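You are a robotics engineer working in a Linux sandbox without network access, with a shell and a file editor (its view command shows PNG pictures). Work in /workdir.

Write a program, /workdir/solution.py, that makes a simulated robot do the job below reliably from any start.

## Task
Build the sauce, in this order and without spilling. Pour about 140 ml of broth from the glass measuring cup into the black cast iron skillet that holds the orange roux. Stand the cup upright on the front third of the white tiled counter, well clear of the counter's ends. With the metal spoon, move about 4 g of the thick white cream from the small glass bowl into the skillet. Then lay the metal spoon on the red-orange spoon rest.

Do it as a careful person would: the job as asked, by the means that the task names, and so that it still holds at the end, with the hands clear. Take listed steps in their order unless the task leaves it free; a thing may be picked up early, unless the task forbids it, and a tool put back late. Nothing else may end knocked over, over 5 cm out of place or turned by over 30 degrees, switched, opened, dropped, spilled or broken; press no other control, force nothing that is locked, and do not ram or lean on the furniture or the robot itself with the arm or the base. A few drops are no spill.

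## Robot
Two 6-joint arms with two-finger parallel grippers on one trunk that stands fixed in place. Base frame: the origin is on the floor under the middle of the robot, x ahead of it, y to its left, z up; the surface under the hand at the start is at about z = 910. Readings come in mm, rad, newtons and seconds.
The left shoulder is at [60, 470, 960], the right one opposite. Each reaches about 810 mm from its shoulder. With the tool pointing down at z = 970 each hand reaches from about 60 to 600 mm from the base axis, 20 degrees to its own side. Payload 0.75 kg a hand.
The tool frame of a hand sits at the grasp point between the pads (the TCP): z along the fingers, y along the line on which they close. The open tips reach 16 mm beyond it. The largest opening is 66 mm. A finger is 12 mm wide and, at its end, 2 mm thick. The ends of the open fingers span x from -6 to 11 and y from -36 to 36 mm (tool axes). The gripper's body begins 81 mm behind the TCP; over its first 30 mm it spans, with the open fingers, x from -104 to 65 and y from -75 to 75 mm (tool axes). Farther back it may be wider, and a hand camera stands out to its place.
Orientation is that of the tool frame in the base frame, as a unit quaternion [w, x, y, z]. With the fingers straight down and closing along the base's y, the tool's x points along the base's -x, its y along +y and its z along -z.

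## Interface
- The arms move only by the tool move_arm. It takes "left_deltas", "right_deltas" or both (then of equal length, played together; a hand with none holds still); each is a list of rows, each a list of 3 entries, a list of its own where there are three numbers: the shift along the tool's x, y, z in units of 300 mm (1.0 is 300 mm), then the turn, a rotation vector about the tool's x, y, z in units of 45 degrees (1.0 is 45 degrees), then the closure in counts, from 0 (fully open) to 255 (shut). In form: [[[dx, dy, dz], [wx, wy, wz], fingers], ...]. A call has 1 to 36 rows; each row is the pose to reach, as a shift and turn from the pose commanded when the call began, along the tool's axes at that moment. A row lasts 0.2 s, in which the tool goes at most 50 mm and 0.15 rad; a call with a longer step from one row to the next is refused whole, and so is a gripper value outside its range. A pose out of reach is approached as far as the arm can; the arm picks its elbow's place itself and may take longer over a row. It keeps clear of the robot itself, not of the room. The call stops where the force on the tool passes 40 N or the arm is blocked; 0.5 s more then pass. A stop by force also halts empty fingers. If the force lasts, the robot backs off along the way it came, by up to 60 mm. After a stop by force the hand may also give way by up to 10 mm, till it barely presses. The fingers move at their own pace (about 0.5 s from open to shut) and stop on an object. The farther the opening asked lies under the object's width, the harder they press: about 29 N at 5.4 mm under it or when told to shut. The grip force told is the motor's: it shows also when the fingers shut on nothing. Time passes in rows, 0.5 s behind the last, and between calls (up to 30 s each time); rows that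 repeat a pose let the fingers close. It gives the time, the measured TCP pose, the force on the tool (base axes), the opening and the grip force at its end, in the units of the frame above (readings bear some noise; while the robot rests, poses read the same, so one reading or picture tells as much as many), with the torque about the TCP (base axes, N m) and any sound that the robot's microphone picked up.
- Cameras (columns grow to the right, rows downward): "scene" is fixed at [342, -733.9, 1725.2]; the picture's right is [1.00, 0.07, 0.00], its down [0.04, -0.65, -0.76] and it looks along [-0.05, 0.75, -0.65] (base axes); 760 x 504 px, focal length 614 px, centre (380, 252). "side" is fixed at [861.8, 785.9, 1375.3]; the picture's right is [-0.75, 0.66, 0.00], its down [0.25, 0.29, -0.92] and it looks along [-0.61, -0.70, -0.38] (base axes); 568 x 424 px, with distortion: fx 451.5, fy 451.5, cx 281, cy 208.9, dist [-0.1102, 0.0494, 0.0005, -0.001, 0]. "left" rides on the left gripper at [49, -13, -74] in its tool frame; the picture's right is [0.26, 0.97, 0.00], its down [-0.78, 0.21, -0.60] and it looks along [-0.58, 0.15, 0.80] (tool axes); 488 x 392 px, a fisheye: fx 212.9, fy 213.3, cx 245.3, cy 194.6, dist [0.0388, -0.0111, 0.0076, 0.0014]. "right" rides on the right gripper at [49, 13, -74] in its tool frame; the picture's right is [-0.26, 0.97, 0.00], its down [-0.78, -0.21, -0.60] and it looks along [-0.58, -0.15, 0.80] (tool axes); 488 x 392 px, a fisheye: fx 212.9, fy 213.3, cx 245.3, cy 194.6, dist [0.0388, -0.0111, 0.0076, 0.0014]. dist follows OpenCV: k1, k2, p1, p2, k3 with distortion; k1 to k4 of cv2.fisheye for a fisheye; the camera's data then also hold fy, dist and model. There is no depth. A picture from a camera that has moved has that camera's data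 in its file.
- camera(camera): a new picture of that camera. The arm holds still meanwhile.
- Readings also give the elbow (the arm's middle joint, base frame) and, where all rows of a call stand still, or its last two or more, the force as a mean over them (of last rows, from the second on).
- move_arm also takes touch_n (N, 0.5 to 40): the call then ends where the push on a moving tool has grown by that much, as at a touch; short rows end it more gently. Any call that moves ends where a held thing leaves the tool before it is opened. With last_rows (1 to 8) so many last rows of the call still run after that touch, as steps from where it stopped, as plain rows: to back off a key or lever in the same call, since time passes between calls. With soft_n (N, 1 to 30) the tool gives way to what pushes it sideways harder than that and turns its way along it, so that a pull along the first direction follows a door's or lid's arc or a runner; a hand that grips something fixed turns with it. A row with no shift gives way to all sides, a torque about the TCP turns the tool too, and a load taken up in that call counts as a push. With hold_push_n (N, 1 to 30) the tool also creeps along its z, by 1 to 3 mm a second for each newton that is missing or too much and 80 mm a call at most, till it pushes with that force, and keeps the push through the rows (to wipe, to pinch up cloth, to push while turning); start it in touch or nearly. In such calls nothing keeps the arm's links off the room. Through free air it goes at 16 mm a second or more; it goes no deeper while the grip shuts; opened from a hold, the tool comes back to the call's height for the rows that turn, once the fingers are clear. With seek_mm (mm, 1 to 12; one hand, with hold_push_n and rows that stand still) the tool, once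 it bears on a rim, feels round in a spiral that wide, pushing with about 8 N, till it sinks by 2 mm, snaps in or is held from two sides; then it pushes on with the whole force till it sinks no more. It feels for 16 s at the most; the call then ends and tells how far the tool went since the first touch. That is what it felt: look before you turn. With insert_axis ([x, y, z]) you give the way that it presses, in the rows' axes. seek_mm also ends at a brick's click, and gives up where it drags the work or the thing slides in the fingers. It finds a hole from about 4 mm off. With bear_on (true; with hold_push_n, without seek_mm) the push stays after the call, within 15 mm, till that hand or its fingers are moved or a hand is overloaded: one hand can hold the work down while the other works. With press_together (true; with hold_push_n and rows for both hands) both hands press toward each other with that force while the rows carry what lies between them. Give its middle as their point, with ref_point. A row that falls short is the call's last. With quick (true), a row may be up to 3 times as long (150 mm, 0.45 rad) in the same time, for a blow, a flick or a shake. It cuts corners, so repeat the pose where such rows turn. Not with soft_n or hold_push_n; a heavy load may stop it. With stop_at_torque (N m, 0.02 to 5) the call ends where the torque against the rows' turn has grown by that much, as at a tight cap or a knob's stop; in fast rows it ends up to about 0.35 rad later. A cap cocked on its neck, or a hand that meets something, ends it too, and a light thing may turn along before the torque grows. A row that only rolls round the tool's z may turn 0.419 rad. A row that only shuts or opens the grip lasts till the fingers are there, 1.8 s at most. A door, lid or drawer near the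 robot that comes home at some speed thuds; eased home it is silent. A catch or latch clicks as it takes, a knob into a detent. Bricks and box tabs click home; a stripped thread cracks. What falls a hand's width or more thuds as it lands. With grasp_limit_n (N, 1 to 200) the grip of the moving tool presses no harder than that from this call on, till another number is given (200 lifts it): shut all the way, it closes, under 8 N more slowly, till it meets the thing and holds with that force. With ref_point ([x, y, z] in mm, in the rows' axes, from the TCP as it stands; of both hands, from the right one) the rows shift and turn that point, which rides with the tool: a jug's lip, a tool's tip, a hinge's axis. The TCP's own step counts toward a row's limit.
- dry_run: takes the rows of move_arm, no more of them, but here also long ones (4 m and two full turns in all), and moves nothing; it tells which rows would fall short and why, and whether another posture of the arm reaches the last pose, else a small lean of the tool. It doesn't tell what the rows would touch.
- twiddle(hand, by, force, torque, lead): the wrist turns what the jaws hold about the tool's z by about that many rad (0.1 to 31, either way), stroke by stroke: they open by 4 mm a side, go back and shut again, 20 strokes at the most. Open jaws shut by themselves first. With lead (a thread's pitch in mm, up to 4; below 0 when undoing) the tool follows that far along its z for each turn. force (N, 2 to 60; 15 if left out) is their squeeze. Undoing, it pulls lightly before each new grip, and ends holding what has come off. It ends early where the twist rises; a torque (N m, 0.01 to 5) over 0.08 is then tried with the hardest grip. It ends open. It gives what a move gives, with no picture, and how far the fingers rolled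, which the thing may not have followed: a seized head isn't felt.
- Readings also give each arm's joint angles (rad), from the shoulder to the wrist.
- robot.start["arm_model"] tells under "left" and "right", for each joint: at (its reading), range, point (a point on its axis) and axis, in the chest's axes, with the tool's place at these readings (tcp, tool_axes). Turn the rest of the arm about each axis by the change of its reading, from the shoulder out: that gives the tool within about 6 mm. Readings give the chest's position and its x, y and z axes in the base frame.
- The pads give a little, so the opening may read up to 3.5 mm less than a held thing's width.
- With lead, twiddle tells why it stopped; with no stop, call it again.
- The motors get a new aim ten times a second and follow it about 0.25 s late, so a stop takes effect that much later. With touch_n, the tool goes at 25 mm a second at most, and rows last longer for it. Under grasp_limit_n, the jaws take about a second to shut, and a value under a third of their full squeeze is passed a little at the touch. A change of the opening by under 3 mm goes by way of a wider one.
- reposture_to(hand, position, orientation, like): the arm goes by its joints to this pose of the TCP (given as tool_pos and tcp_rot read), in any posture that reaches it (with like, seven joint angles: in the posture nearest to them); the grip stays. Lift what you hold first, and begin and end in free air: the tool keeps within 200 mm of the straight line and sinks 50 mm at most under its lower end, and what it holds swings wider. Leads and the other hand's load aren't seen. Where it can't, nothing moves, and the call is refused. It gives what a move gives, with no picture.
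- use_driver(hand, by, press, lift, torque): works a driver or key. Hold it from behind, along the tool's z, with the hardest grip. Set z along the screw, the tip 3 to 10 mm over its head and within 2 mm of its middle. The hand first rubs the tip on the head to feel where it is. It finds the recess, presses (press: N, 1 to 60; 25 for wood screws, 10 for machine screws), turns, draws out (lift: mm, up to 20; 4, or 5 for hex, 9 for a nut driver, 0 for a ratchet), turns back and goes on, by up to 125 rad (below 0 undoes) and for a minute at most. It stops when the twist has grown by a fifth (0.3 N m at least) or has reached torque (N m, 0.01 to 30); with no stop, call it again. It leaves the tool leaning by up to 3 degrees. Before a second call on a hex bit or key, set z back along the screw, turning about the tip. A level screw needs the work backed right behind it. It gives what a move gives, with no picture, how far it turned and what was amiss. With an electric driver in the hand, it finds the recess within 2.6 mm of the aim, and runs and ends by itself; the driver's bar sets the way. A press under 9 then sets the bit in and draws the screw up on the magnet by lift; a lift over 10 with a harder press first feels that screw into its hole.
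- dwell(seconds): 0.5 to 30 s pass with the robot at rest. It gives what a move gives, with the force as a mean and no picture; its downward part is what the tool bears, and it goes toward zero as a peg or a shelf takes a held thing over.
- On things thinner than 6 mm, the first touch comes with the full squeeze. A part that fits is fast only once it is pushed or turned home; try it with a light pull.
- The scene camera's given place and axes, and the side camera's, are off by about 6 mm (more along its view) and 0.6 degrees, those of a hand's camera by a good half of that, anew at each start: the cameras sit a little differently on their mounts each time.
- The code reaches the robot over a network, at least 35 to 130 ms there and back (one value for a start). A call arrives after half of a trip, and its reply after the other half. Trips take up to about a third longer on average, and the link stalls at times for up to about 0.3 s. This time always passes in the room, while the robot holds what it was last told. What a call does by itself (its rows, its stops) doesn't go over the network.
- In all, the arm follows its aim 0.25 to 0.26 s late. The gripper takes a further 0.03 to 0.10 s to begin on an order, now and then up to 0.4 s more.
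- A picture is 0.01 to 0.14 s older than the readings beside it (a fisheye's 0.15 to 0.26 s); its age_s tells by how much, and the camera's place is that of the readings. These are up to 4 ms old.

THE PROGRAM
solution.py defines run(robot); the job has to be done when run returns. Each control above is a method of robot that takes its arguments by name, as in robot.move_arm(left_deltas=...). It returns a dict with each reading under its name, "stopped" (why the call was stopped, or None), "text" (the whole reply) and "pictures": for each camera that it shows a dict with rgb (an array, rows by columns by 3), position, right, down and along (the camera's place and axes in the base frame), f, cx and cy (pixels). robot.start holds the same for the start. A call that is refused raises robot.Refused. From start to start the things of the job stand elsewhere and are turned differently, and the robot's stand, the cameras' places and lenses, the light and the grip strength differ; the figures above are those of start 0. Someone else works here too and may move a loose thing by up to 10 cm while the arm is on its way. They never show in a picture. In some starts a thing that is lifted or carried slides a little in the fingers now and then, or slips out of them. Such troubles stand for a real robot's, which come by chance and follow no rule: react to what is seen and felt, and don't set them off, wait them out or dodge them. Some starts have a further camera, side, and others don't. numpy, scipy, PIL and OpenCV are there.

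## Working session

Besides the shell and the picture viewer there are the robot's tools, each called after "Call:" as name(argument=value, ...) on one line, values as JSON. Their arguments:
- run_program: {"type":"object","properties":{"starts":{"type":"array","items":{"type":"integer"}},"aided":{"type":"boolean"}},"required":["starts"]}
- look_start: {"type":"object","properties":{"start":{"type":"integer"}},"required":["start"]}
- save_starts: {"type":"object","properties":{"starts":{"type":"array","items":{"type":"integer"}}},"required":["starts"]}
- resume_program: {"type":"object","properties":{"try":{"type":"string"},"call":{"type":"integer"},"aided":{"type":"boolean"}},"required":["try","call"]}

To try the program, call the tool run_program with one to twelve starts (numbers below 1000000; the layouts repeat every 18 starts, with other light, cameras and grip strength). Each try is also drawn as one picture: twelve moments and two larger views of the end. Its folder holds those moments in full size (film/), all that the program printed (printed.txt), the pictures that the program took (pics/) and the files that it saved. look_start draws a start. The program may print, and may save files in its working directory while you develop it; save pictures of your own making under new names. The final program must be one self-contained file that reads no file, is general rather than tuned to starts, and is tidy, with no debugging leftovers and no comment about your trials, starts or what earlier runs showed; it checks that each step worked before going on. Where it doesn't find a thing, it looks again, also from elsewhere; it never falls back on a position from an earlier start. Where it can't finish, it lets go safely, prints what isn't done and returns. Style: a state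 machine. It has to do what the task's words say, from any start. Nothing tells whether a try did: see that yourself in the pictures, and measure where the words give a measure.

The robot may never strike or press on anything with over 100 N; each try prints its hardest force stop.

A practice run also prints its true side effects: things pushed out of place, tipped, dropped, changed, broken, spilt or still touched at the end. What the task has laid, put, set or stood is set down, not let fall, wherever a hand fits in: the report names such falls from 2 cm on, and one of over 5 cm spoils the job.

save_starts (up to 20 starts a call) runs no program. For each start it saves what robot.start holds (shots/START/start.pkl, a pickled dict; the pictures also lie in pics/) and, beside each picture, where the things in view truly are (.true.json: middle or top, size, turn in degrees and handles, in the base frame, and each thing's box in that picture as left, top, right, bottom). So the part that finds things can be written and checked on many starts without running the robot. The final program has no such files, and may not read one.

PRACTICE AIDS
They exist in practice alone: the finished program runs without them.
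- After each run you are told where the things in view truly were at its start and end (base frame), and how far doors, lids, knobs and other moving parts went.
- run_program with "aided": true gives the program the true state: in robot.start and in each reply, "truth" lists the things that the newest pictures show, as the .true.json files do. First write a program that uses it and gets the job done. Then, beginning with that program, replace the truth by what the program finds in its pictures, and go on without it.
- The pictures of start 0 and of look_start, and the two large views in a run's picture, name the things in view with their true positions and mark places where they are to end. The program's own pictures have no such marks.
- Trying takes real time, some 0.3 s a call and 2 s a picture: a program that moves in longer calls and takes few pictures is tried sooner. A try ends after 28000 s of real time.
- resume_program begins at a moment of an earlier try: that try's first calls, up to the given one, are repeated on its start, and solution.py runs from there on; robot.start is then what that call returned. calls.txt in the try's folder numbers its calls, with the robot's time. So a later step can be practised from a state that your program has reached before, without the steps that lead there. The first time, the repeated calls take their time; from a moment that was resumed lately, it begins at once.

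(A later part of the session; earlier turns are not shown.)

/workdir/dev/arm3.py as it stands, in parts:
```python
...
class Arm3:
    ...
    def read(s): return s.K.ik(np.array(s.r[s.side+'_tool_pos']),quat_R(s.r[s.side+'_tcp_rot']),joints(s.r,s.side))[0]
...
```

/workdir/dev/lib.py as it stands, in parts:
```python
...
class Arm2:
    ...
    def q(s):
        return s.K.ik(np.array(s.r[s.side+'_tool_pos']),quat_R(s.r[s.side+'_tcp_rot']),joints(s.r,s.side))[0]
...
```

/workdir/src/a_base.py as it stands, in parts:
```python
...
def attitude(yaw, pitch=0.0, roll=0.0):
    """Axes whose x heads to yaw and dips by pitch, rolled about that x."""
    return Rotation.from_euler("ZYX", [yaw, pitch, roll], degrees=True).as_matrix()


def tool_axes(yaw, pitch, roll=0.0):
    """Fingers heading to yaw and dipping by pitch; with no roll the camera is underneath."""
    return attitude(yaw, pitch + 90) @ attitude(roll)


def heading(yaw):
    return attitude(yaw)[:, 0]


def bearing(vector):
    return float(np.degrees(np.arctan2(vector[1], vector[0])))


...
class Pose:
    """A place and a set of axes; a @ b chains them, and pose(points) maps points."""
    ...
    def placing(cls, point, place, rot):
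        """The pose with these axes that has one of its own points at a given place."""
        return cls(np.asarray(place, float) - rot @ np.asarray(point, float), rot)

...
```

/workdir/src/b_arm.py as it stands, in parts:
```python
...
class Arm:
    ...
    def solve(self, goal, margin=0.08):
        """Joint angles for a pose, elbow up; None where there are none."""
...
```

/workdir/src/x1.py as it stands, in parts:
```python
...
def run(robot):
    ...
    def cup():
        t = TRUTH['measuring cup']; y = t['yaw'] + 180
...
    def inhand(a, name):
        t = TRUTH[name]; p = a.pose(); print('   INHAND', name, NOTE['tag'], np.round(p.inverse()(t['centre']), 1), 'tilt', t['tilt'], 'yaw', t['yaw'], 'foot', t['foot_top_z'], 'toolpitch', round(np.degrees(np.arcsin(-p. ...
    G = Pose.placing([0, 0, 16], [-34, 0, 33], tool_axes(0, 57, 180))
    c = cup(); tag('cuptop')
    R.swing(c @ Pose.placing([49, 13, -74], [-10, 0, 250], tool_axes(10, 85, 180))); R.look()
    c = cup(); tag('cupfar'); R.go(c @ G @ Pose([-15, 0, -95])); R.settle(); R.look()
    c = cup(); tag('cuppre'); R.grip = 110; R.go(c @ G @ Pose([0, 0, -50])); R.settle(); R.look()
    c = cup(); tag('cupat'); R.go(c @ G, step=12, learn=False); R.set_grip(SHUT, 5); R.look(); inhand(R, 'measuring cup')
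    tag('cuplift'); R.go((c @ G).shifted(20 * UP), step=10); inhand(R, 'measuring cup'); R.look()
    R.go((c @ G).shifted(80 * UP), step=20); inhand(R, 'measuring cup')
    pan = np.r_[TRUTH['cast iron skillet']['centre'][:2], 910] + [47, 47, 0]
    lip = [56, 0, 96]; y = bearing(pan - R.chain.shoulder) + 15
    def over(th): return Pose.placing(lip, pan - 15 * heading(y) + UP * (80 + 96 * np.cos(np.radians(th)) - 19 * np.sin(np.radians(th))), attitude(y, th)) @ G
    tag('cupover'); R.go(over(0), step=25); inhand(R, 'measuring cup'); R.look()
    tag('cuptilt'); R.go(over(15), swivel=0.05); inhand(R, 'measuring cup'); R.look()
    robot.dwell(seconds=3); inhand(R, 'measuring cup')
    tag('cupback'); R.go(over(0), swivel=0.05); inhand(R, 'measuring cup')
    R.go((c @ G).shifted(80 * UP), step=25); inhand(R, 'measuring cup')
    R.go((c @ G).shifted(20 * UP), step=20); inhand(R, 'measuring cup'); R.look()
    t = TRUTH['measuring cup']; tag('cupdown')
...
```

```bash
cd /workdir; python - <<'E'
s=open('src/x1.py').read()
s=s.replace("""        return Pose(np.r_[t['centre'][:2], 910] + 8 * heading(y), attitude(y))
""","""        c = Pose(np.r_[t['centre'][:2], 910] + 8 * heading(y), attitude(y))
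        for d in range(0, 30, 2):
            p = Pose.placing([-55, 0, 0], c([-55, 0, 0]), attitude(y + d))
            qs = [R.solve(p @ G @ Pose([0, 0, -z]), 0.08) for z in (0, 95)]
            if all(q is not None and q[5] > 0 for q in qs): print('   dev', d); return p
""")
s=s.replace("y = bearing(pan - R.chain.shoulder) + 5","y = bearing(pan - R.chain.shoulder) + 15")
s=s.replace("c @ Pose.placing([49, 13, -74], [-25, 0, 250], tool_axes(0, 85, 180))","c @ Pose.placing([49, 13, -74], [-10, 0, 250], tool_axes(10, 85, 180))")
open('src/x1.py','w').write(s)
E
cat src/a_base.py src/b_arm.py src/x1.py src/z_rec.py > solution.py
for s in 0 1 2 3 4 5 6 7 8 9 10 11 12 13 14 15 16 17; do echo $s $(python dev/fake.py $s 2>&1 | cut -c1-200 | grep  "dev\|Trouble\|FAKE\|Error" | uniq| head -4) ; done; python dev/fake.py 2 | cut -c1-200 | sed -n 24,100p | grep -v INHAND
```

```text
0 dev 0
1 dev 0
2 dev 6
3 dev 0
4 dev 0
5 dev 0
6 dev 0
7 dev 0
8 dev 0
9 dev 6
10 dev 0
11 dev 6
12 dev 0
13 dev 0
14 dev 0
15 dev 0
16 dev 0
17 dev 0
offsets [-0.33  0.    0.    3.53  0.69 -2.6 ]
   #23 t=29.2 w0 l survey aim [ 280.  470. 1160.] err [-0.5 -0.1 -1.8] rot [0.  0.3 0.3] F [-1.2, -0.1, -0.7] w 65.9 q [ 0.   -0.4   1.63 -0.    1.91 -0.  ]
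   dev 6
   #24 t=32.0 w0 r cuptop aim [ 333.2 -189.  1082. ] err [ 0.8  4.5 -1.7] rot [ 0.1 -0.1  0.4] F [0.6, -0.4, -0.1] w 65.9 q [0.79 0.06 1.43 0.02 1.57 2.86]
   [pic 10 call 25 right cuptop]
   dev 6
   #26 t=34.4 w0 r cupfar aim [ 304.  -233.7 1027.9] err [-0.3 -2.7  0.4] rot [-0.  -0.2 -0.1] F [0.6, -0.4, -0.1] w 65.9 q [ 0.71 -0.4   2.18  0.14  0.79  2.9 ]
   #27 t=35.4 w0 r cupfar aim [ 304.  -233.7 1027.9] err [ 0.3  2.3 -0.5] rot [-0.   0.2  0.1] F [0.6, -0.4, -0.1] w 65.9 q [ 0.71 -0.4   2.18  0.14  0.79  2.9 ]
   #28 t=36.4 w0 r cupfar aim [ 304.  -233.7 1027.9] err [-0.2 -1.1  0.1] rot [-0.  -0.1 -0. ] F [0.6, -0.4, -0.1] w 65.9 q [ 0.71 -0.4   2.18  0.14  0.79  2.9 ]
   [pic 11 call 29 right cupfar]
   dev 6
   #30 t=37.8 w0 r cuppre aim [ 327.4 -204.8  998.4] err [ 0.1  0.9 -0.3] rot [-0.   0.1  0. ] F [0.6, -0.4, -0.1] w 65.9 q [ 0.74 -0.24  2.15  0.14  0.67  2.91]
   [pic 12 call 31 right cuppre]
   dev 6
   #32 t=40.0 w0 r cupat aim [ 344.5 -183.7  956.4] err [-0.   0.  -0.1] rot [-0.1 -0.   0.1] F [0.6, -0.4, -0.1] w 65.9 q [ 0.75 -0.1   2.15  0.15  0.52  2.89]
   #33 t=41.6 w0 r cupat aim [ 344.5 -183.7  956.4] err [-0.   0.  -0.1] rot [-0.1 -0.   0.1] F [0.6, -0.4, -0.1] w 65.9 q [ 0.75 -0.1   2.15  0.15  0.52  2.89]
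   [pic 13 call 34 right cupat]
   #35 t=43.2 w0 r cuplift aim [ 344.5 -183.7  976.4] err [-0.4 -0.7  1. ] rot [-0.2 -0.1  0.1] F [0.6, -0.4, -0.1] w 65.9 q [ 0.75 -0.13  2.11  0.14  0.59  2.91]
   [pic 14 call 36 right cuplift]
   #37 t=45.0 w0 r cuplift aim [ 344.5 -183.7 1036.4] err [-0.1 -0.2  0.1] rot [-0. -0.  0.] F [0.6, -0.4, -0.1] w 65.9 q [ 0.75 -0.19  1.97  0.11  0.79  2.95]
   #38 t=47.6 w0 r cupover aim [ 333.3  -48.1 1036.4] err [-0.1  0.4 -1.8] rot [-0.1  0.2  0.1] F [0.6, -0.4, -0.1] w 65.9 q [0.91 0.15 1.57 0.28 0.91 2.62]
   [pic 15 call 39 right cupover]
   #40 t=50.0 w0 r cuptilt aim [ 331.   -57.2 1055.5] err [ 0.4 -0.3 -0.1] rot [-0.1 -0.1 -0.1] F [0.6, -0.4, -0.1] w 65.9 q [0.94 0.26 1.27 0.12 1.32 2.76]
   [pic 16 call 41 right cuptilt]
   #43 t=55.4 w0 r cupback aim [ 333.4  -48.1 1036.4] err [ 0.5 -0.8  0.8] rot [ 0.2 -0.1 -0.1] F [0.6, -0.4, -0.1] w 65.9 q [0.91 0.15 1.57 0.28 0.91 2.62]
   #44 t=58.0 w0 r cupback aim [ 344.5 -183.7 1036.4] err [ 0.2 -0.2 -0. ] rot [-0.  -0.  -0.1] F [0.6, -0.4, -0.1] w 65.9 q [ 0.75 -0.19  1.97  0.11  0.79  2.95]
   #45 t=59.8 w0 r cupback aim [ 344.5 -183.7  976.4] err [-0.1  0.2 -1.2] rot [-0.1  0.2  0. ] F [0.6, -0.4, -0.1] w 65.9 q [ 0.75 -0.13  2.11  0.14  0.59  2.91]
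   [pic 17 call 46 right cupback]
   #47 t=61.0 w0 r cupdown aim [ 344.5 -183.8  972.4] err [ 0.   0.1 -0.1] rot [-0.  0.  0.] F [0.6, -0.4, -0.1] w 65.9 q [ 0.75 -0.12  2.12  0.14  0.57  2.91]
   #48 t=62.2 w0 r cupdown aim [ 344.5 -183.8  972.4] err [ 0.   0.1 -0.1] rot [-0.  0.  0.] F [0.6, -0.4, -0.1] w 65.9 q [ 0.75 -0.12  2.12  0.14  0.57  2.91]
   #49 t=64.0 w0 r cupdown aim [ 311.9 -224.  1052.1] err [ 0.1 -0.1  1.7] rot [ 0.1 -0.1 -0. ] F [0.6, -0.4, -0.1] w 65.9 q [ 0.72 -0.37  2.08  0.12  0.87  2.92]
   #50 t=66.4 w0 r cuptop2 aim [ 333.1 -189.  1082. ] err [-0.4  0.7 -1. ] rot [-0.1  0.1  0.2] F [0.6, -0.4, -0.1] w 65.9 q [0.79 0.05 1.43 0.02 1.57 2.86]
   [pic 18 call 51 right cuptop2]
   #52 t=69.2 w0 r cuptop2 aim [ 280. -470. 1160.] err [-0.7 -0.4 -0.1] rot [ 0.  -0.  -0.1] F [0.6, -0.4, -0.1] w 65.9 q [-0.   -0.4   1.63 -0.    1.91 -0.  ]
   #53 t=71.8 w0 l spoonfar aim [ 340.   411.5 1057.2] err [ 1.9 -0.7 -1.8] rot [-0.3  0.2  0.1] F [-1.2, -0.1, -0.7] w 65.9 q [-0.09 -0.25  1.92  0.44  1.53  1.45]
   [pic 19 call 54 left spoonfar]
   #55 t=73.4 w0 l spoonpre aim [340.  411.5 977.2] err [ 0.1 -0.1  0.1] rot [ 0.  -0.1 -0.3] F [-1.2, -0.1, -0.7] w 65.9 q [-0.09 -0.19  2.13  0.46  1.28  1.33]
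   [pic 20 call 56 left spoonpre]
   #57 t=74.6 w0 l spoonat aim [340.  411.5 942.2] err [ 0.1 -0.1  0.2] rot [ 0.  -0.  -0.1] F [-1.2, -0.1, -0.7] w 65.9 q [-0.09 -0.14  2.21  0.48  1.16  1.27]
   [pic 21 call 58 left spoonat]
   #59 t=76.6 w0 l spoonat aim [340.  411.5 921.2] err [ 0.1 -0.1  0.2] rot [ 0. -0. -0.] F [-1.2, -0.1, -0.7] w 65.9 q [-0.09 -0.1   2.24  0.49  1.1   1.23]
   landed at -5.749363571812069
   #60 t=77.8 w0 l spoonat aim [340.  411.5 923.5] err [1.  0.5 3.1] rot [ 0.2 -0.4 -0.1] F [-1.2, -0.1, -0.7] w 65.9 q [-0.09 -0.11  2.24  0.49  1.1   1.23]
   #61 t=79.2 w0 l spoonat aim [340.  411.5 923.5] err [1.  0.5 3.1] rot [ 0.2 -0.4 -0.1] F [-1.2, -0.1, -0.7] w 65.9 q [-0.09 -0.11  2.24  0.49  1.1   1.23]
   #62 t=80.4 w0 l spoonlift aim [340.  411.5 952.2] err [0.7 0.5 3.2] rot [ 0.2 -0.4 -0. ] F [-1.2, -0.1, -0.7] w 65.9 q [-0.09 -0.16  2.18  0.47  1.2   1.29]
   [pic 22 call 63 left spoonlift]
   #64 t=82.2 w0 l spoonlift aim [ 340.   411.5 1057.2] err [-0.1 -0.   0.5] rot [ 0.  -0.1 -0. ] F [-1.2, -0.1, -0.7] w 65.9 q [-0.09 -0.25  1.91  0.44  1.53  1.45]
   #66 t=92.6 w0 l bowlfar aim [ 326.   272.8 1047.2] err [-1.1 -1.  -1.3] rot [ 0.1  0.  -0.4] F [-1.2, -0.1, -0.7] w 65.9 q [ 0.77 -0.33  2.02 -0.25  1.09 -2.53]
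   [pic 23 call 67 left bowlfar]
   #68 t=95.0 w0 l bowlpre aim [ 300.8  278.7 1029. ] err [ 0.9 -0.  -0.5] rot [0.  0.3 0.2] F [-1.2, -0.1, -0.7] w 65.9 q [ 0.65 -0.11  1.81  0.04  1.53 -2.73]
   [pic 24 call 69 left bowlpre]
   #70 t=98.0 w0 l tipup aim [ 296.5  279.7 1029.1] err [-0.8 -0.2  0.4] rot [-0.2 -0.2 -0.2] F [-1.2, -0.1, -0.7] w 65.9 q [ 0.96 -0.51  2.31 -0.57  0.89 -2.16]
   [pic 25 call 71 left tipup]
   #72 t=102.2 w0 l restfar aim [ 422.6  449.5 1057.2] err [ 0.5  0.5 -0.8] rot [-0.1  0.2  0.2] F [-1.2, -0.1, -0.7] w 65.9 q [ 0.28  0.06  1.57 -0.42  1.63 -1.31]
   [pic 26 call 73 left restfar]
   #74 t=103.8 w0 l restpre aim [422.6 449.5 977.2] err [-0.3 -0.6 -0.6] rot [ 0.1  0.  -0.2] F [-1.2, -0.1, -0.7] w 65.9 q [ 0.28  0.11  1.78 -0.43  1.39 -1.2 ]
   [pic 27 call 75 left restpre]
   #76 t=106.0 w0 l restat aim [422.6 449.5 935.2] err [0.  0.8 0.1] rot [ 0.  -0.   0.1] F [-1.2, -0.1, -0.7] w 65.9 q [ 0.28  0.16  1.86 -0.44  1.27 -1.14]
```

Call:
run_program(starts=[0,2,8,16], aided=true)

```text
start 0: the program ran to its end; ended at 133 s after 84 calls; force stops 0; side effects: none; picture: runs/023_start0/film.png
truly, at the start (base frame, mm): measuring cup middle [370.0, -210.0, 959.0], turned -135.0 degrees; cast iron skillet middle [315.0, -35.0, 935.0], turned -135.0 degrees; front counter top [350.0, -120.0, 910.0], turned -90.0 degrees; spoon middle [343.0, 369.0, 919.0], turned 171.0 degrees; prep bowl middle [380.0, 210.0, 932.0], turned -90.0 degrees; spoon rest middle [360.0, 485.0, 917.0], turned -90.0 degrees; roasted chilli middle [546.0, -441.0, 938.0], turned -52.0 degrees; roasted chilli middle [543.0, -546.0, 938.0], turned 50.0 degrees; roasted chilli middle [616.0, -461.0, 939.0], turned -110.0 degrees; roasted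 chilli middle [609.0, -575.0, 938.0], turned 125.0 degrees; wooden board middle [615.0, -565.0, 919.0], turned -89.0 degrees; roasted chilli middle [684.0, -439.0, 936.0], turned -78.0 degrees; roasted chilli middle [678.0, -562.0, 937.0], turned 68.0 degrees
truly, at the end (base frame, mm): measuring cup middle [383.0, -202.0, 959.0], turned -135.0 degrees; cast iron skillet middle [315.0, -35.0, 935.0], turned -135.0 degrees; front counter top [350.0, -120.0, 910.0], turned -90.0 degrees; spoon middle [339.0, 478.0, 927.0], turned -14.0 degrees; prep bowl middle [380.0, 210.0, 932.0], turned -90.0 degrees; spoon rest middle [360.0, 485.0, 917.0], turned -90.0 degrees; sausage slice middle [645.0, 427.0, 935.0], turned -23.0 degrees; roasted chilli middle [546.0, -441.0, 938.0], turned -52.0 degrees; roasted chilli middle [543.0, -546.0, 938.0], turned 50.0 degrees; sausage half slice middle [661.0, 406.0, 934.0], turned 100.0 degrees; sausage slice middle [672.0, 445.0, 934.0], turned 44.0 degrees; sausage slice middle [676.0, 486.0, 934.0], turned 111.0 degrees; sausage slice middle [679.0, 449.0, 941.0], turned -156.0 degrees; sausage half slice middle [656.0, 362.0, 935.0], turned -178.0 degrees; sausage slice middle [691.0, 521.0, 934.0], turned -173.0 degrees; sausage slice middle [698.0, 462.0, 947.0], turned -47.0 degrees
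truly, parts that move: top drawer slides from 0 (shut) to 475 (open) mm: 0 at the start, 0 to 0 on the way, 0 at the end; cooker dial turns from 0 (shut) to 120 (open) degrees: 0 at the start, 0 to 0 on the way, 0 at the end; stove oven dial turns from 0 (shut) to 260 (open) degrees: 0 at the start, 0 to 0 on the way, 0 at the end
 365.6 1057.2] err [ 0.3  0.6 -1.4] rot [0.2 0.6 0.1] F [-1.9, 0.1, -10.7] w 1.3 q [0.29 0.16 1.45 0.06 1.97 0.15]
   INHAND spoon spoonlift [16.5 -3.5 12.2] tilt 88 yaw 161.0 foot [1030.0, 1073.0] toolpitch 64.3 w 1.3
   #69 t=103.9 w14 l bowlfar aim [ 327.6  228.2 1047.2] err [-0.1  0.3  1.6] rot [-0.  -0.4 -0. ] F [11.5, -11.3, 5.8] w 1.3 q [ 0.85 -0.24  1.93 -0.24  1.07 -2.55]
   INHAND spoon bowlfar [-1.1 13.9  4.8] tilt 90 yaw -29.0 foot [1012.0, 1076.0] toolpitch 64.6 w 1.3
   [pic 23 call 70 left bowlfar]
   #71 t=106.5 w4 l bowlpre aim [ 303.1  236.6 1029. ] err [-0.4 -0.4  2.1] rot [-0.5 -0.4 -0. ] F [-12.0, 9.0, -8.1] w 1.3 q [ 0.74 -0.02  1.7   0.03  1.54 -2.73]
   INHAND spoon bowlpre [-1.6 13.7 10.3] tilt 95 yaw -32.0 foot [947.0, 1096.0] toolpitch 85.6 w 1.3
   [pic 24 call 72 left bowlpre]
   #73 t=109.7 w5 l tipup aim [ 298.9  238.1 1029.1] err [0.2 0.6 0.5] rot [-0.1  0.1  0.2] F [8.5, -11.2, 4.5] w 1.3 q [ 1.01 -0.41  2.23 -0.56  0.84 -2.19]
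   INHAND spoon tipup [-0.5 14.   2.9] tilt 88 yaw -29.0 foot [1002.0, 1052.0] toolpitch 51.1 w 1.3
   [pic 25 call 74 left tipup]
   #76 t=123.3 w12 l restfar aim [ 338.6  486.5 1057.2] err [-1.9  0.4 -1.2] rot [-0.6  0.3 -0.2] F [0.1, -1.8, -11.0] w 1.3 q [-0.11 -0.54  2.15  0.09  1.11  2.94]
   INHAND spoon restfar [-1.2 10.9  2.9] tilt 91 yaw -14.0 foot [1008.0, 1097.0] toolpitch 65.3 w 1.3
   [pic 26 call 77 left restfar]
   #78 t=125.1 w3 l restpre aim [338.6 486.5 977.2] err [ 1.  -2.  -1.3] rot [-0.1  0.2 -0.2] F [0.8, 2.5, 9.2] w 1.3 q [-0.11 -0.49  2.38  0.11  0.82  2.9 ]
   INHAND spoon restpre [-1.6  9.5  3.6] tilt 91 yaw -14.0 foot [927.0, 1017.0] toolpitch 65.2 w 1.3
   [pic 27 call 79 left restpre]
   #80 t=127.6 w5 l restat aim [338.6 486.5 935.2] err [ 0.8 -1.3  2.1] rot [-0.2 -0.4 -0.3] F [0.4, -1.0, 11.5] w 1.3 q [-0.11 -0.42  2.49  0.13  0.65  2.87]
   INHAND spoon restat [-1.2  9.2  3.2] tilt 88 yaw -15.0 foot [913.0, 954.0] toolpitch 64.6 w 1.3
   #81 t=129.0 w2 l restat aim [338.6 486.5 935.2] err [ 0.8 -0.3  1.3] rot [ 0.1 -0.4 -0.3] F [0.8, -1.0, 6.5] w 15.4 q [-0.11 -0.42  2.49  0.13  0.65  2.87]
   #82 t=131.1 w3 l restend aim [ 338.6  486.5 1057.2] err [-0.5  4.5  0. ] rot [ 0.3 -0.2  1.3] F [-0.2, 1.1, -9.3] w 15.4 q [-0.11 -0.54  2.15  0.09  1.11  2.94]
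   #83 t=132.6 w2 l restend aim [ 338.6  486.5 1057.2] err [-0.5  3.3  0.8] rot [ 0.6 -0.1  0.9] F [0.5, -2.1, -9.3] w 66.0 q [-0.11 -0.54  2.15  0.09  1.11  2.94]
   [pic 28 call 84 left restend]
wall 380 began 14:27:08

start 2: the program ran to its end; ended at 121 s after 81 calls; force stops 0; side effects: none; picture: runs/023_start2/film.png
truly, at the start (base frame, mm): measuring cup middle [370.0, -160.0, 959.0], turned -135.0 degrees; cast iron skillet middle [315.0, 15.0, 935.0], turned -135.0 degrees; front counter top [350.0, -70.0, 910.0], turned -90.0 degrees; spoon middle [340.0, 390.0, 919.0], turned -90.0 degrees; prep bowl middle [380.0, 260.0, 932.0], turned -90.0 degrees; spoon rest middle [423.0, 471.0, 917.0], turned -1.0 degrees; roasted chilli middle [543.0, -496.0, 938.0], turned 50.0 degrees; roasted chilli middle [546.0, -391.0, 938.0], turned -52.0 degrees; roasted chilli middle [609.0, -525.0, 938.0], turned 125.0 degrees; roasted chilli middle [616.0, -411.0, 939.0], turned -110.0 degrees; wooden board middle [615.0, -515.0, 919.0], turned -89.0 degrees; roasted chilli middle [678.0, -512.0, 937.0], turned 68.0 degrees; shrimp piece middle [670.0, 345.0, 936.0], turned 179.0 degrees; shrimp piece middle [674.0, 292.0, 935.0], turned -102.0 degrees; sausage half slice middle [656.0, 412.0, 935.0], turned -178.0 degrees
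truly, at the end (base frame, mm): measuring cup middle [373.0, -151.0, 959.0], turned -135.0 degrees; cast iron skillet middle [315.0, 15.0, 935.0], turned -135.0 degrees; front counter top [350.0, -70.0, 910.0], turned -90.0 degrees; spoon middle [422.0, 480.0, 923.0], turned 89.0 degrees; prep bowl middle [380.0, 260.0, 932.0], turned -90.0 degrees; spoon rest middle [423.0, 475.0, 917.0], turned 0.0 degrees; sausage slice middle [645.0, 477.0, 935.0], turned -23.0 degrees; sausage half slice middle [656.0, 412.0, 935.0], turned -178.0 degrees; sausage half slice middle [661.0, 456.0, 934.0], turned 100.0 degrees; top drawer middle [455.0, 480.0, 780.0], slid to 0.0 (shut 0.0, open 475.0); sausage slice middle [672.0, 495.0, 934.0], turned 44.0 degrees; sausage slice middle [679.0, 499.0, 941.0], turned -156.0 degrees; sausage half slice middle [677.0, 404.0, 935.0], turned 178.0 degrees; sausage slice middle [688.0, 453.0, 941.0], turned 3.0 degrees; sausage slice middle [676.0, 536.0, 934.0], turned 111.0 degrees; shrimp piece middle [670.0, 345.0, 936.0], turned 179.0 degrees
truly, parts that move: top drawer slides from 0 (shut) to 475 (open) mm: 0 at the start, 0 to 0 on the way, 0 at the end; cooker dial turns from 0 (shut) to 120 (open) degrees: 0 at the start, 0 to 0 on the way, 0 at the end; second drawer slides from 0 (shut) to 475 (open) mm: 0 at the start, 0 to 0 on the way, 0 at the end
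   411.5 1057.2] err [-1.   1.4  1.3] rot [ 0.2  0.2 -0.1] F [0.9, -1.8, -9.8] w 7.7 q [-0.09 -0.25  1.91  0.44  1.53  1.45]
   INHAND spoon spoonlift [11.1  0.8 23.3] tilt 15 yaw -90.0 foot [1008.0, 1075.0] toolpitch 65.2 w 7.7
   #67 t=101.7 w7 l bowlfar aim [ 326.   272.8 1047.2] err [-0.6 -1.7  0.7] rot [-0.4 -0.4  0.1] F [8.4, -8.7, 3.8] w 7.7 q [ 0.77 -0.33  2.02 -0.25  1.09 -2.53]
   INHAND spoon bowlfar [15.4 -4.7 23.8] tilt 15 yaw -14.0 foot [1000.0, 1065.0] toolpitch 64.5 w 7.7
   [pic 23 call 68 left bowlfar]
   #69 t=104.2 w6 l bowlpre aim [ 300.8  278.7 1029. ] err [-0.2 -0.9 -1. ] rot [-0.1 -0.2 -0.1] F [-10.7, 7.6, -8.0] w 7.7 q [ 0.65 -0.11  1.81  0.04  1.53 -2.73]
   INHAND spoon bowlpre [14.7 -5.2 25.9] tilt 45 yaw -14.0 foot [928.0, 1074.0] toolpitch 85.2 w 7.7
   [pic 24 call 70 left bowlpre]
   #71 t=107.3 w8 l tipup aim [ 296.5  279.7 1029.1] err [-0.   0.2  1.4] rot [-0.1 -0.   0. ] F [8.2, -9.7, 5.1] w 7.7 q [ 0.96 -0.51  2.31 -0.57  0.89 -2.16]
   INHAND spoon tipup [15.1 -4.3 23.1] tilt 1 yaw -13.0 foot [1011.0, 1033.0] toolpitch 50.9 w 7.7
   [pic 25 call 72 left tipup]
   #73 t=111.6 w8 l restfar aim [ 422.6  449.5 1057.2] err [ 0.1 -1.9 -3.1] rot [-0.5  0.6  0.1] F [-14.7, 5.1, -7.7] w 7.7 q [ 0.28  0.06  1.57 -0.42  1.63 -1.31]
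   INHAND spoon restfar [21.5 -1.  28.6] tilt 16 yaw 89.0 foot [1002.0, 1072.0] toolpitch 65.5 w 7.7
   [pic 26 call 74 left restfar]
   #75 t=113.3 w3 l restpre aim [422.6 449.5 977.2] err [1.5 0.1 2.1] rot [ 0.  -0.2  0.3] F [2.7, -1.2, 5.8] w 7.7 q [ 0.28  0.11  1.78 -0.43  1.39 -1.2 ]
   INHAND spoon restpre [21.5 -1.6 28. ] tilt 16 yaw 89.0 foot [928.0, 997.0] toolpitch 65.0 w 7.7
   [pic 27 call 76 left restpre]
   #77 t=115.7 w5 l restat aim [422.6 449.5 935.2] err [ 0.3 -0.1  0.3] rot [-0.  -0.3 -0.1] F [4.7, -2.2, 6.0] w 7.8 q [ 0.28  0.16  1.86 -0.44  1.27 -1.14]
   INHAND spoon restat [24.2 -1.6 22.9] tilt 2 yaw 89.0 foot [914.0, 936.0] toolpitch 65.0 w 7.8
   #78 t=117.1 w3 l restat aim [422.6 449.5 935.2] err [-0.  -0.1 -1.1] rot [-0.  -0.2 -0.4] F [-0.6, 0.2, 2.0] w 15.8 q [ 0.28  0.16  1.86 -0.44  1.27 -1.14]
   #79 t=119.1 w3 l restend aim [ 422.6  449.5 1057.2] err [-1.5  0.8 -2.4] rot [-0.   0.4 -0.2] F [-0.5, -0.4, -9.2] w 15.8 q [ 0.28  0.06  1.57 -0.42  1.63 -1.31]
   #80 t=120.7 w3 l restend aim [ 422.6  449.5 1057.2] err [-1.3  0.4 -0.7] rot [-0.2  0.4 -0.2] F [6.5, -3.4, -2.1] w 65.9 q [ 0.28  0.06  1.57 -0.42  1.63 -1.31]
   [pic 28 call 81 left restend]
wall 372 began 14:26:58

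start 8: the program ran to its end; ended at 125 s after 83 calls; force stops 0; side effects: none; picture: runs/023_start8/film.png
truly, at the start (base frame, mm): measuring cup middle [370.0, -210.0, 959.0], turned -135.0 degrees; cast iron skillet middle [315.0, -35.0, 935.0], turned -135.0 degrees; front counter top [350.0, -120.0, 910.0], turned -90.0 degrees; spoon middle [255.0, 311.0, 919.0], turned 84.0 degrees; prep bowl middle [399.0, 310.0, 932.0], turned -18.0 degrees; spoon rest middle [342.0, 500.0, 917.0], turned -89.0 degrees; roasted chilli middle [546.0, -441.0, 938.0], turned -52.0 degrees; roasted chilli middle [543.0, -546.0, 938.0], turned 50.0 degrees; sausage slice middle [645.0, 427.0, 935.0], turned -23.0 degrees; roasted chilli middle [616.0, -461.0, 939.0], turned -110.0 degrees; sausage half slice middle [656.0, 362.0, 935.0], turned -178.0 degrees; roasted chilli middle [609.0, -575.0, 938.0], turned 125.0 degrees; sausage half slice middle [661.0, 406.0, 934.0], turned 100.0 degrees; top drawer middle [455.0, 430.0, 780.0], slid to 0.0 (shut 0.0, open 475.0); sausage slice middle [672.0, 445.0, 934.0], turned 44.0 degrees; wooden board middle [615.0, -565.0, 919.0], turned -89.0 degrees
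truly, at the end (base frame, mm): measuring cup middle [385.0, -204.0, 959.0], turned -135.0 degrees; cast iron skillet middle [315.0, -35.0, 935.0], turned -135.0 degrees; front counter top [350.0, -120.0, 910.0], turned -90.0 degrees; spoon middle [346.0, 501.0, 923.0], turned -3.0 degrees; prep bowl middle [399.0, 310.0, 932.0], turned -18.0 degrees; spoon rest middle [342.0, 500.0, 917.0], turned -89.0 degrees; top drawer middle [455.0, 430.0, 780.0], slid to 0.0 (shut 0.0, open 475.0); roasted chilli middle [546.0, -441.0, 938.0], turned -52.0 degrees; roasted chilli middle [543.0, -546.0, 938.0], turned 50.0 degrees; sausage slice middle [645.0, 427.0, 935.0], turned -23.0 degrees; sausage half slice middle [661.0, 406.0, 934.0], turned 100.0 degrees; sausage slice middle [672.0, 445.0, 934.0], turned 44.0 degrees; sausage slice middle [676.0, 486.0, 934.0], turned 111.0 degrees; sausage slice middle [679.0, 449.0, 941.0], turned -156.0 degrees; sausage half slice middle [656.0, 362.0, 935.0], turned -178.0 degrees; sausage slice middle [691.0, 521.0, 934.0], turned -173.0 degrees
truly, parts that move: top drawer slides from 0 (shut) to 475 (open) mm: 0 at the start, 0 to 0 on the way, 0 at the end; cooker dial turns from 0 (shut) to 120 (open) degrees: 0 at the start, 0 to 0 on the way, 0 at the end; second drawer slides from 0 (shut) to 475 (open) mm: 0 at the start, 0 to 0 on the way, 0 at the end; stove oven dial turns from 0 (shut) to 260 (open) degrees: 0 at the start, 0 to 0 on the way, 0 at the end
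ift aim [ 252.8  289.6 1057.2] err [ 0.4  0.  -2.6] rot [ 0.2  0.4 -0.5] F [-0.3, 0.0, -10.1] w 7.6 q [ 0.96 -0.12  1.78 -0.29  1.81 -0.74]
   INHAND spoon spoonlift [15.4  0.5 17.8] tilt 0 yaw 83.0 foot [1035.0, 1054.0] toolpitch 64.9 w 7.6
   #68 t=95.8 w6 l bowlfar aim [ 343.8  315.1 1047.2] err [ 0.1 -0.4  2.9] rot [-0.5 -0.4  0.4] F [9.4, -8.4, 5.4] w 7.6 q [ 0.63 -0.36  2.04 -0.25  1.09 -2.53]
   INHAND spoon bowlfar [18.2  2.6 18.8] tilt 1 yaw -5.0 foot [1031.0, 1050.0] toolpitch 64.5 w 7.6
   [pic 23 call 69 left bowlfar]
   #70 t=98.3 w5 l bowlpre aim [ 318.   317.5 1029. ] err [-0.   0.6  1.6] rot [-0.3  0.2  0.1] F [-11.3, 5.4, -8.8] w 7.6 q [ 0.51 -0.14  1.83  0.04  1.53 -2.73]
   INHAND spoon bowlpre [19.2  2.4 19. ] tilt 30 yaw -6.0 foot [954.0, 1065.0] toolpitch 84.8 w 7.6
   [pic 24 call 71 left bowlpre]
   #72 t=101.4 w5 l tipup aim [ 313.6  317.9 1029.1] err [-0.6 -0.8  0.1] rot [-0.1  0.  -0.3] F [8.2, -8.1, 4.9] w 7.6 q [ 0.83 -0.54  2.32 -0.57  0.9  -2.15]
   INHAND spoon tipup [17.8  2.7 18.5] tilt 14 yaw -6.0 foot [995.0, 1057.0] toolpitch 51.0 w 7.6
   [pic 25 call 73 left tipup]
   #75 t=114.3 w10 l restfar aim [ 320.5  501.1 1057.2] err [-0.3  0.7 -0.6] rot [-0.3  0.1  0.3] F [3.8, 0.8, -4.2] w 7.6 q [-0.2  -0.6   2.18  0.12  1.14  2.86]
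   INHAND spoon restfar [18.9  1.6 18.3] tilt 1 yaw -3.0 foot [1038.0, 1057.0] toolpitch 65.0 w 7.6
   [pic 26 call 76 left restfar]
   #77 t=116.0 w2 l restpre aim [320.5 501.1 977.2] err [ 0.3 -1.5  1.2] rot [ 0.1  0.  -0.8] F [0.5, -0.7, 7.5] w 7.6 q [-0.2  -0.55  2.42  0.14  0.85  2.82]
   INHAND spoon restpre [18.9  1.  19.2] tilt 0 yaw -4.0 foot [960.0, 979.0] toolpitch 65.0 w 7.6
   [pic 27 call 78 left restpre]
   #79 t=118.3 w4 l restat aim [320.5 501.1 935.2] err [ 0.1  1.7 -0. ] rot [-0.  -0.2  0.1] F [0.0, 1.6, 7.5] w 7.6 q [-0.2  -0.49  2.53  0.17  0.68  2.78]
   INHAND spoon restat [19.1  1.6 19.2] tilt 0 yaw -3.0 foot [917.0, 935.0] toolpitch 64.8 w 7.6
   #80 t=120.1 w2 l restat aim [320.5 501.1 935.2] err [-0.   2.  -0.2] rot [ 0.3 -0.1  0.1] F [-2.5, 1.7, -0.2] w 15.6 q [-0.2  -0.49  2.53  0.17  0.68  2.78]
   #81 t=122.1 w2 l restend aim [ 320.5  501.1 1057.2] err [-1.2 -0.3 -3. ] rot [0.2 0.1 0.4] F [1.9, -1.8, -8.7] w 15.6 q [-0.2  -0.6   2.18  0.12  1.14  2.86]
   #82 t=124.5 w2 l restend aim [ 320.5  501.1 1057.2] err [-1.5 -0.1 -2.8] rot [0.5 0.3 0.4] F [-3.6, 1.2, -3.2] w 65.6 q [-0.2  -0.6   2.18  0.12  1.14  2.86]
   [pic 28 call 83 left restend]
wall 364 began 14:27:07

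start 16: the program ran to its end; ended at 112 s after 82 calls; force stops 0; side effects: none; picture: runs/023_start16/film.png
truly, at the start (base frame, mm): measuring cup middle [420.0, -360.0, 959.0], turned -135.0 degrees; cast iron skillet middle [365.0, -185.0, 935.0], turned -135.0 degrees; front counter top [400.0, -270.0, 910.0], turned -90.0 degrees; spoon middle [364.0, 165.0, 919.0], turned -7.0 degrees; prep bowl middle [430.0, 60.0, 932.0], turned -90.0 degrees; spoon rest middle [410.0, 335.0, 917.0], turned -90.0 degrees
truly, at the end (base frame, mm): measuring cup middle [427.0, -356.0, 959.0], turned -135.0 degrees; cast iron skillet middle [365.0, -185.0, 935.0], turned -135.0 degrees; front counter top [400.0, -270.0, 910.0], turned -90.0 degrees; spoon middle [412.0, 337.0, 923.0], turned 0.0 degrees; prep bowl middle [430.0, 60.0, 932.0], turned -90.0 degrees; spoon rest middle [410.0, 335.0, 917.0], turned -90.0 degrees; sausage slice middle [695.0, 276.0, 935.0], turned -23.0 degrees; sausage half slice middle [711.0, 256.0, 934.0], turned 100.0 degrees; sausage slice middle [722.0, 295.0, 934.0], turned 44.0 degrees; sausage slice middle [726.0, 336.0, 934.0], turned 111.0 degrees; sausage slice middle [729.0, 299.0, 941.0], turned -156.0 degrees; sausage half slice middle [706.0, 212.0, 935.0], turned -178.0 degrees; sausage slice middle [741.0, 371.0, 934.0], turned -173.0 degrees; sausage slice middle [748.0, 311.0, 947.0], turned -47.0 degrees; sausage slice middle [738.0, 253.0, 941.0], turned 3.0 degrees; sausage slice middle [744.0, 257.0, 935.0], turned -123.0 degrees
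truly, parts that move: stove oven dial turns from 0 (shut) to 260 (open) degrees: 0 at the start, 0 to 0 on the way, 0 at the end; cooker dial turns from 0 (shut) to 120 (open) degrees: 0 at the start, 0 to 0 on the way, 0 at the end; top drawer slides from 0 (shut) to 475 (open) mm: 0 at the start, 0 to 0 on the way, 0 at the end
nlift aim [ 342.7  167.6 1057.2] err [-1.   0.7 -2.9] rot [0.2 0.2 0.1] F [0.2, 0.1, -9.7] w 8.3 q [ 0.97 -0.02  1.66 -0.35  1.22 -2.22]
   INHAND spoon spoonlift [16.8 -1.5 19.1] tilt 2 yaw -7.0 foot [1034.0, 1054.0] toolpitch 65.2 w 8.3
   #68 t=95.5 w4 l bowlfar aim [ 381.    86.  1047.2] err [0.5 0.8 3.2] rot [-0.  -0.4 -0.2] F [-9.0, 11.9, -4.7] w 7.9 q [ 0.95  0.22  1.39 -0.21  1.14 -2.63]
   INHAND spoon bowlfar [16.1  1.2 19.2] tilt 2 yaw -28.0 foot [1030.0, 1050.0] toolpitch 64.6 w 7.9
   [pic 23 call 69 left bowlfar]
   #70 t=97.9 w4 l bowlpre aim [ 358.1   98.1 1029. ] err [-0.2 -0.2  0.8] rot [-0.  -0.1  0. ] F [-14.4, 17.2, -8.8] w 7.9 q [ 0.88  0.49  0.97  0.03  1.76 -2.74]
   INHAND spoon bowlpre [17.9  1.8 23.4] tilt 30 yaw -28.0 foot [950.0, 1060.0] toolpitch 85.1 w 7.9
   [pic 24 call 71 left bowlpre]
   #72 t=101.0 w6 l tipup aim [ 354.2  100.2 1029.1] err [ 2.3  0.6 -3.5] rot [0.2 0.3 0.4] F [7.9, -12.5, 1.4] w 7.9 q [ 1.04  0.03  1.78 -0.49  0.78 -2.34]
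   INHAND spoon tipup [17.2  1.8 17.1] tilt 13 yaw -28.0 foot [992.0, 1054.0] toolpitch 51.3 w 7.9
   [pic 25 call 73 left tipup]
   #74 t=103.8 w4 l restfar aim [ 388.5  335.  1057.2] err [-2.3  0.3  1.2] rot [-0.5  0.1 -0.2] F [10.2, -6.6, 3.0] w 7.9 q [ 0.5  -0.26  1.92 -0.23  1.1  -2.57]
   INHAND spoon restfar [17.2 -1.9 19.4] tilt 2 yaw 0.0 foot [1037.0, 1058.0] toolpitch 65.1 w 7.9
   [pic 26 call 75 left restfar]
   #76 t=105.4 w2 l restpre aim [388.5 335.  977.2] err [ 0.4 -1.8  3.1] rot [ 0.  -0.1 -0. ] F [0.7, -0.8, 6.4] w 7.9 q [ 0.5  -0.2   2.14 -0.28  0.84 -2.49]
   INHAND spoon restpre [16.6 -1.8 19.1] tilt 2 yaw 0.0 foot [960.0, 980.0] toolpitch 64.9 w 7.9
   [pic 27 call 77 left restpre]
   #78 t=107.6 w4 l restat aim [388.5 335.  935.2] err [ 1.2 -0.1 -0.2] rot [-0.3 -0.3  0.1] F [0.6, -0.2, 7.1] w 7.9 q [ 0.5  -0.14  2.23 -0.33  0.69 -2.42]
   INHAND spoon restat [15.9 -2.1 18.5] tilt 2 yaw 0.0 foot [915.0, 934.0] toolpitch 64.7 w 7.9
   #79 t=108.8 w2 l restat aim [388.5 335.  935.2] err [ 1.1 -0.2 -0.7] rot [-0.2 -0.4  0. ] F [2.1, -0.7, 6.4] w 15.1 q [ 0.5  -0.14  2.23 -0.33  0.69 -2.42]
   #80 t=110.7 w2 l restend aim [ 388.5  335.  1057.2] err [-0.9  0.7 -0.7] rot [ 0.1  0.3 -0.2] F [1.3, 0.3, -8.7] w 15.1 q [ 0.5  -0.26  1.92 -0.23  1.1  -2.57]
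   #81 t=112.1 w4 l restend aim [ 388.5  335.  1057.2] err [-1.   0.7  0.5] rot [-0.   0.1 -0.1] F [4.9, -0.6, -4.9] w 65.5 q [ 0.5  -0.26  1.92 -0.23  1.1  -2.57]
   [pic 28 call 82 left restend]
wall 341 began 14:27:08
```

```bash
cd /workdir; for s in 0 2 8 16; do echo == $s; grep "INHAND\|offsets\|landed\|   # " runs/023_start$s/printed.txt | sed 's/INHAND//; s/measuring//' | cut -c1-130 | head -20; done
```

```text
== 0
offsets [-0.02 -0.05 -0.05  0.1   1.64 -1.71]
offsets [ 1.19 -0.08 -0.08 -4.62 -2.98  1.03]
     cup cupat [40.   4.6 25.1] tilt 0 yaw -135.0 foot [910.0, 1008.0] toolpitch 56.6 w 4.2
     cup cuplift [39.7  4.5 25.5] tilt 3 yaw -135.0 foot [909.0, 1013.0] toolpitch 59.4 w 4.2
     cup cuplift [40.1  4.4 26.2] tilt 1 yaw -135.0 foot [984.0, 1083.0] toolpitch 57.2 w 4.2
     cup cupover [37.9  6.  24.4] tilt 1 yaw -106.0 foot [987.0, 1086.0] toolpitch 57.2 w 4.2
     cup cuptilt [37.6  6.2 24.5] tilt 16 yaw -107.0 foot [981.0, 1110.0] toolpitch 71.9 w 4.2
     cup cuptilt [38.8  5.9 23.8] tilt 15 yaw -107.0 foot [982.0, 1110.0] toolpitch 71.9 w 4.2
     cup cupback [37.3  5.6 24.6] tilt 2 yaw -107.0 foot [977.0, 1079.0] toolpitch 58.0 w 4.2
     cup cupback [39.5  5.  26.2] tilt 0 yaw -135.0 foot [992.0, 1090.0] toolpitch 56.3 w 4.2
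     cup cupback [40.   4.6 26.3] tilt 0 yaw -135.0 foot [932.0, 1030.0] toolpitch 56.3 w 4.2
     cup cupdown [39.8  4.5 25.6] tilt 0 yaw -135.0 foot [910.0, 1008.0] toolpitch 56.0 w 4.2
   landed at 0.011581038144299782
    spoon spoonat [16.1 -3.1 11.8] tilt 88 yaw 161.0 foot [897.0, 955.0] toolpitch 64.8 w 1.5
    spoon spoonlift [16.5 -3.2 12. ] tilt 87 yaw 161.0 foot [914.0, 974.0] toolpitch 64.3 w 1.5
    spoon spoonlift [16.5 -3.5 12.2] tilt 88 yaw 161.0 foot [1030.0, 1073.0] toolpitch 64.3 w 1.3
    spoon bowlfar [-1.1 13.9  4.8] tilt 90 yaw -29.0 foot [1012.0, 1076.0] toolpitch 64.6 w 1.3
    spoon bowlpre [-1.6 13.7 10.3] tilt 95 yaw -32.0 foot [947.0, 1096.0] toolpitch 85.6 w 1.3
    spoon tipup [-0.5 14.   2.9] tilt 88 yaw -29.0 foot [1002.0, 1052.0] toolpitch 51.1 w 1.3
    spoon restfar [-1.2 10.9  2.9] tilt 91 yaw -14.0 foot [1008.0, 1097.0] toolpitch 65.3 w 1.3
== 2
offsets [-0.31 -0.06 -0.06  0.04 -1.31  1.64]
offsets [-1.6  -0.08 -0.08  5.41 -0.2   0.72]
     cup cupat [36.2 -0.2 21.1] tilt 0 yaw -135.0 foot [910.0, 1008.0] toolpitch 57.3 w 4.5
     cup cuplift [35.4  0.1 20.8] tilt 3 yaw -135.0 foot [910.0, 1014.0] toolpitch 59.6 w 4.3
     cup cuplift [35.8  0.1 22.1] tilt 1 yaw -135.0 foot [984.0, 1083.0] toolpitch 57.6 w 4.3
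     cup cupover [37.1 -0.9 23.5] tilt 1 yaw -111.0 foot [988.0, 1087.0] toolpitch 57.0 w 4.3
     cup cuptilt [38.  -0.6 22.8] tilt 15 yaw -111.0 foot [981.0, 1111.0] toolpitch 71.8 w 4.3
     cup cuptilt [38.  -0.6 22.8] tilt 15 yaw -111.0 foot [981.0, 1111.0] toolpitch 71.8 w 4.3
     cup cupback [37.4 -1.6 22.9] tilt 2 yaw -111.0 foot [978.0, 1080.0] toolpitch 58.3 w 4.3
     cup cupback [35.6 -0.4 21.8] tilt 1 yaw -134.0 foot [993.0, 1091.0] toolpitch 56.3 w 4.3
     cup cupback [35.1 -0.1 21.7] tilt 0 yaw -135.0 foot [933.0, 1031.0] toolpitch 56.3 w 4.3
     cup cupdown [35.3 -0.2 21.3] tilt 1 yaw -135.0 foot [909.0, 1008.0] toolpitch 56.0 w 4.3
   landed at -0.7695619342853206
    spoon spoonat [15.9  1.6 18.5] tilt 0 yaw -90.0 foot [910.0, 928.0] toolpitch 65.3 w 7.8
    spoon spoonlift [15.4  0.9 19.6] tilt 3 yaw -90.0 foot [926.0, 953.0] toolpitch 65.2 w 7.8
    spoon spoonlift [11.1  0.8 23.3] tilt 15 yaw -90.0 foot [1008.0, 1075.0] toolpitch 65.2 w 7.7
    spoon bowlfar [15.4 -4.7 23.8] tilt 15 yaw -14.0 foot [1000.0, 1065.0] toolpitch 64.5 w 7.7
    spoon bowlpre [14.7 -5.2 25.9] tilt 45 yaw -14.0 foot [928.0, 1074.0] toolpitch 85.2 w 7.7
    spoon tipup [15.1 -4.3 23.1] tilt 1 yaw -13.0 foot [1011.0, 1033.0] toolpitch 50.9 w 7.7
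    spoon restfar [21.5 -1.  28.6] tilt 16 yaw 89.0 foot [1002.0, 1072.0] toolpitch 65.5 w 7.7
== 8
offsets [ 0.39 -0.04 -0.04  0.35  1.12  3.75]
offsets [ 0.27 -0.12 -0.12 -1.34  0.41  0.58]
     cup cupat [40.7  4.5 22.1] tilt 0 yaw -134.0 foot [910.0, 1007.0] toolpitch 57.2 w 4.4
     cup cuplift [39.9  5.7 22.7] tilt 3 yaw -134.0 foot [911.0, 1015.0] toolpitch 59.6 w 4.4
     cup cuplift [39.9  5.6 22.9] tilt 1 yaw -134.0 foot [982.0, 1083.0] toolpitch 57.9 w 4.4
     cup cupover [37.1  7.5 21.8] tilt 1 yaw -106.0 foot [993.0, 1092.0] toolpitch 56.5 w 4.4
     cup cuptilt [38.   7.  21.8] tilt 16 yaw -106.0 foot [983.0, 1111.0] toolpitch 72.0 w 4.4
     cup cuptilt [38.3  7.  20.8] tilt 16 yaw -106.0 foot [983.0, 1112.0] toolpitch 72.0 w 4.4
     cup cupback [37.4  6.6 21.7] tilt 2 yaw -107.0 foot [979.0, 1081.0] toolpitch 57.8 w 4.4
     cup cupback [39.4  5.7 23.2] tilt 1 yaw -134.0 foot [993.0, 1092.0] toolpitch 56.7 w 4.4
     cup cupback [39.7  5.4 22.6] tilt 0 yaw -134.0 foot [936.0, 1034.0] toolpitch 56.3 w 4.4
     cup cupdown [39.5  5.5 22.7] tilt 0 yaw -134.0 foot [909.0, 1008.0] toolpitch 55.8 w 4.4
   landed at -0.5177599003603746
    spoon spoonat [15.1 -0.3 18.6] tilt 0 yaw 83.0 foot [910.0, 928.0] toolpitch 64.9 w 7.6
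    spoon spoonlift [15.4  0.6 18.1] tilt 0 yaw 84.0 foot [930.0, 949.0] toolpitch 64.3 w 7.6
    spoon spoonlift [15.4  0.5 17.8] tilt 0 yaw 83.0 foot [1035.0, 1054.0] toolpitch 64.9 w 7.6
    spoon bowlfar [18.2  2.6 18.8] tilt 1 yaw -5.0 foot [1031.0, 1050.0] toolpitch 64.5 w 7.6
    spoon bowlpre [19.2  2.4 19. ] tilt 30 yaw -6.0 foot [954.0, 1065.0] toolpitch 84.8 w 7.6
    spoon tipup [17.8  2.7 18.5] tilt 14 yaw -6.0 foot [995.0, 1057.0] toolpitch 51.0 w 7.6
    spoon restfar [18.9  1.6 18.3] tilt 1 yaw -3.0 foot [1038.0, 1057.0] toolpitch 65.0 w 7.6
== 16
offsets [-0.34 -0.17 -0.17  2.13 -0.19 -1.52]
offsets [-1.5  -0.27 -0.27  4.31 -1.74  2.04]
     cup cupat [35.7  2.4 20.5] tilt 0 yaw -135.0 foot [910.0, 1007.0] toolpitch 56.9 w 4.3
     cup cuplift [35.1  2.3 21.4] tilt 3 yaw -135.0 foot [912.0, 1017.0] toolpitch 58.8 w 4.3
     cup cuplift [35.1  2.9 21.8] tilt 1 yaw -135.0 foot [983.0, 1084.0] toolpitch 57.4 w 4.3
     cup cupover [33.3  2.4 21.4] tilt 1 yaw -122.0 foot [989.0, 1090.0] toolpitch 56.6 w 4.3
     cup cuptilt [33.6  2.  23. ] tilt 16 yaw -122.0 foot [980.0, 1111.0] toolpitch 71.7 w 4.3
     cup cuptilt [33.9  2.1 22. ] tilt 16 yaw -122.0 foot [981.0, 1111.0] toolpitch 71.7 w 4.3
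     cup cupback [34.   2.3 21.8] tilt 2 yaw -121.0 foot [984.0, 1086.0] toolpitch 57.6 w 4.3
     cup cupback [34.9  2.1 21.3] tilt 1 yaw -135.0 foot [988.0, 1087.0] toolpitch 56.4 w 4.3
     cup cupback [34.8  2.  22.1] tilt 1 yaw -135.0 foot [928.0, 1030.0] toolpitch 57.2 w 4.3
     cup cupdown [35.5  2.1 22.1] tilt 0 yaw -135.0 foot [910.0, 1008.0] toolpitch 56.2 w 4.3
   landed at 0.9115557303272226
    spoon spoonat [15.5 -1.5 18.6] tilt 2 yaw -7.0 foot [910.0, 929.0] toolpitch 65.2 w 8.3
    spoon spoonlift [15.9 -1.1 18.6] tilt 2 yaw -8.0 foot [928.0, 949.0] toolpitch 65.6 w 8.3
    spoon spoonlift [16.8 -1.5 19.1] tilt 2 yaw -7.0 foot [1034.0, 1054.0] toolpitch 65.2 w 8.3
    spoon bowlfar [16.1  1.2 19.2] tilt 2 yaw -28.0 foot [1030.0, 1050.0] toolpitch 64.6 w 7.9
    spoon bowlpre [17.9  1.8 23.4] tilt 30 yaw -28.0 foot [950.0, 1060.0] toolpitch 85.1 w 7.9
    spoon tipup [17.2  1.8 17.1] tilt 13 yaw -28.0 foot [992.0, 1054.0] toolpitch 51.3 w 7.9
    spoon restfar [17.2 -1.9 19.4] tilt 2 yaw 0.0 foot [1037.0, 1058.0] toolpitch 65.1 w 7.9
```

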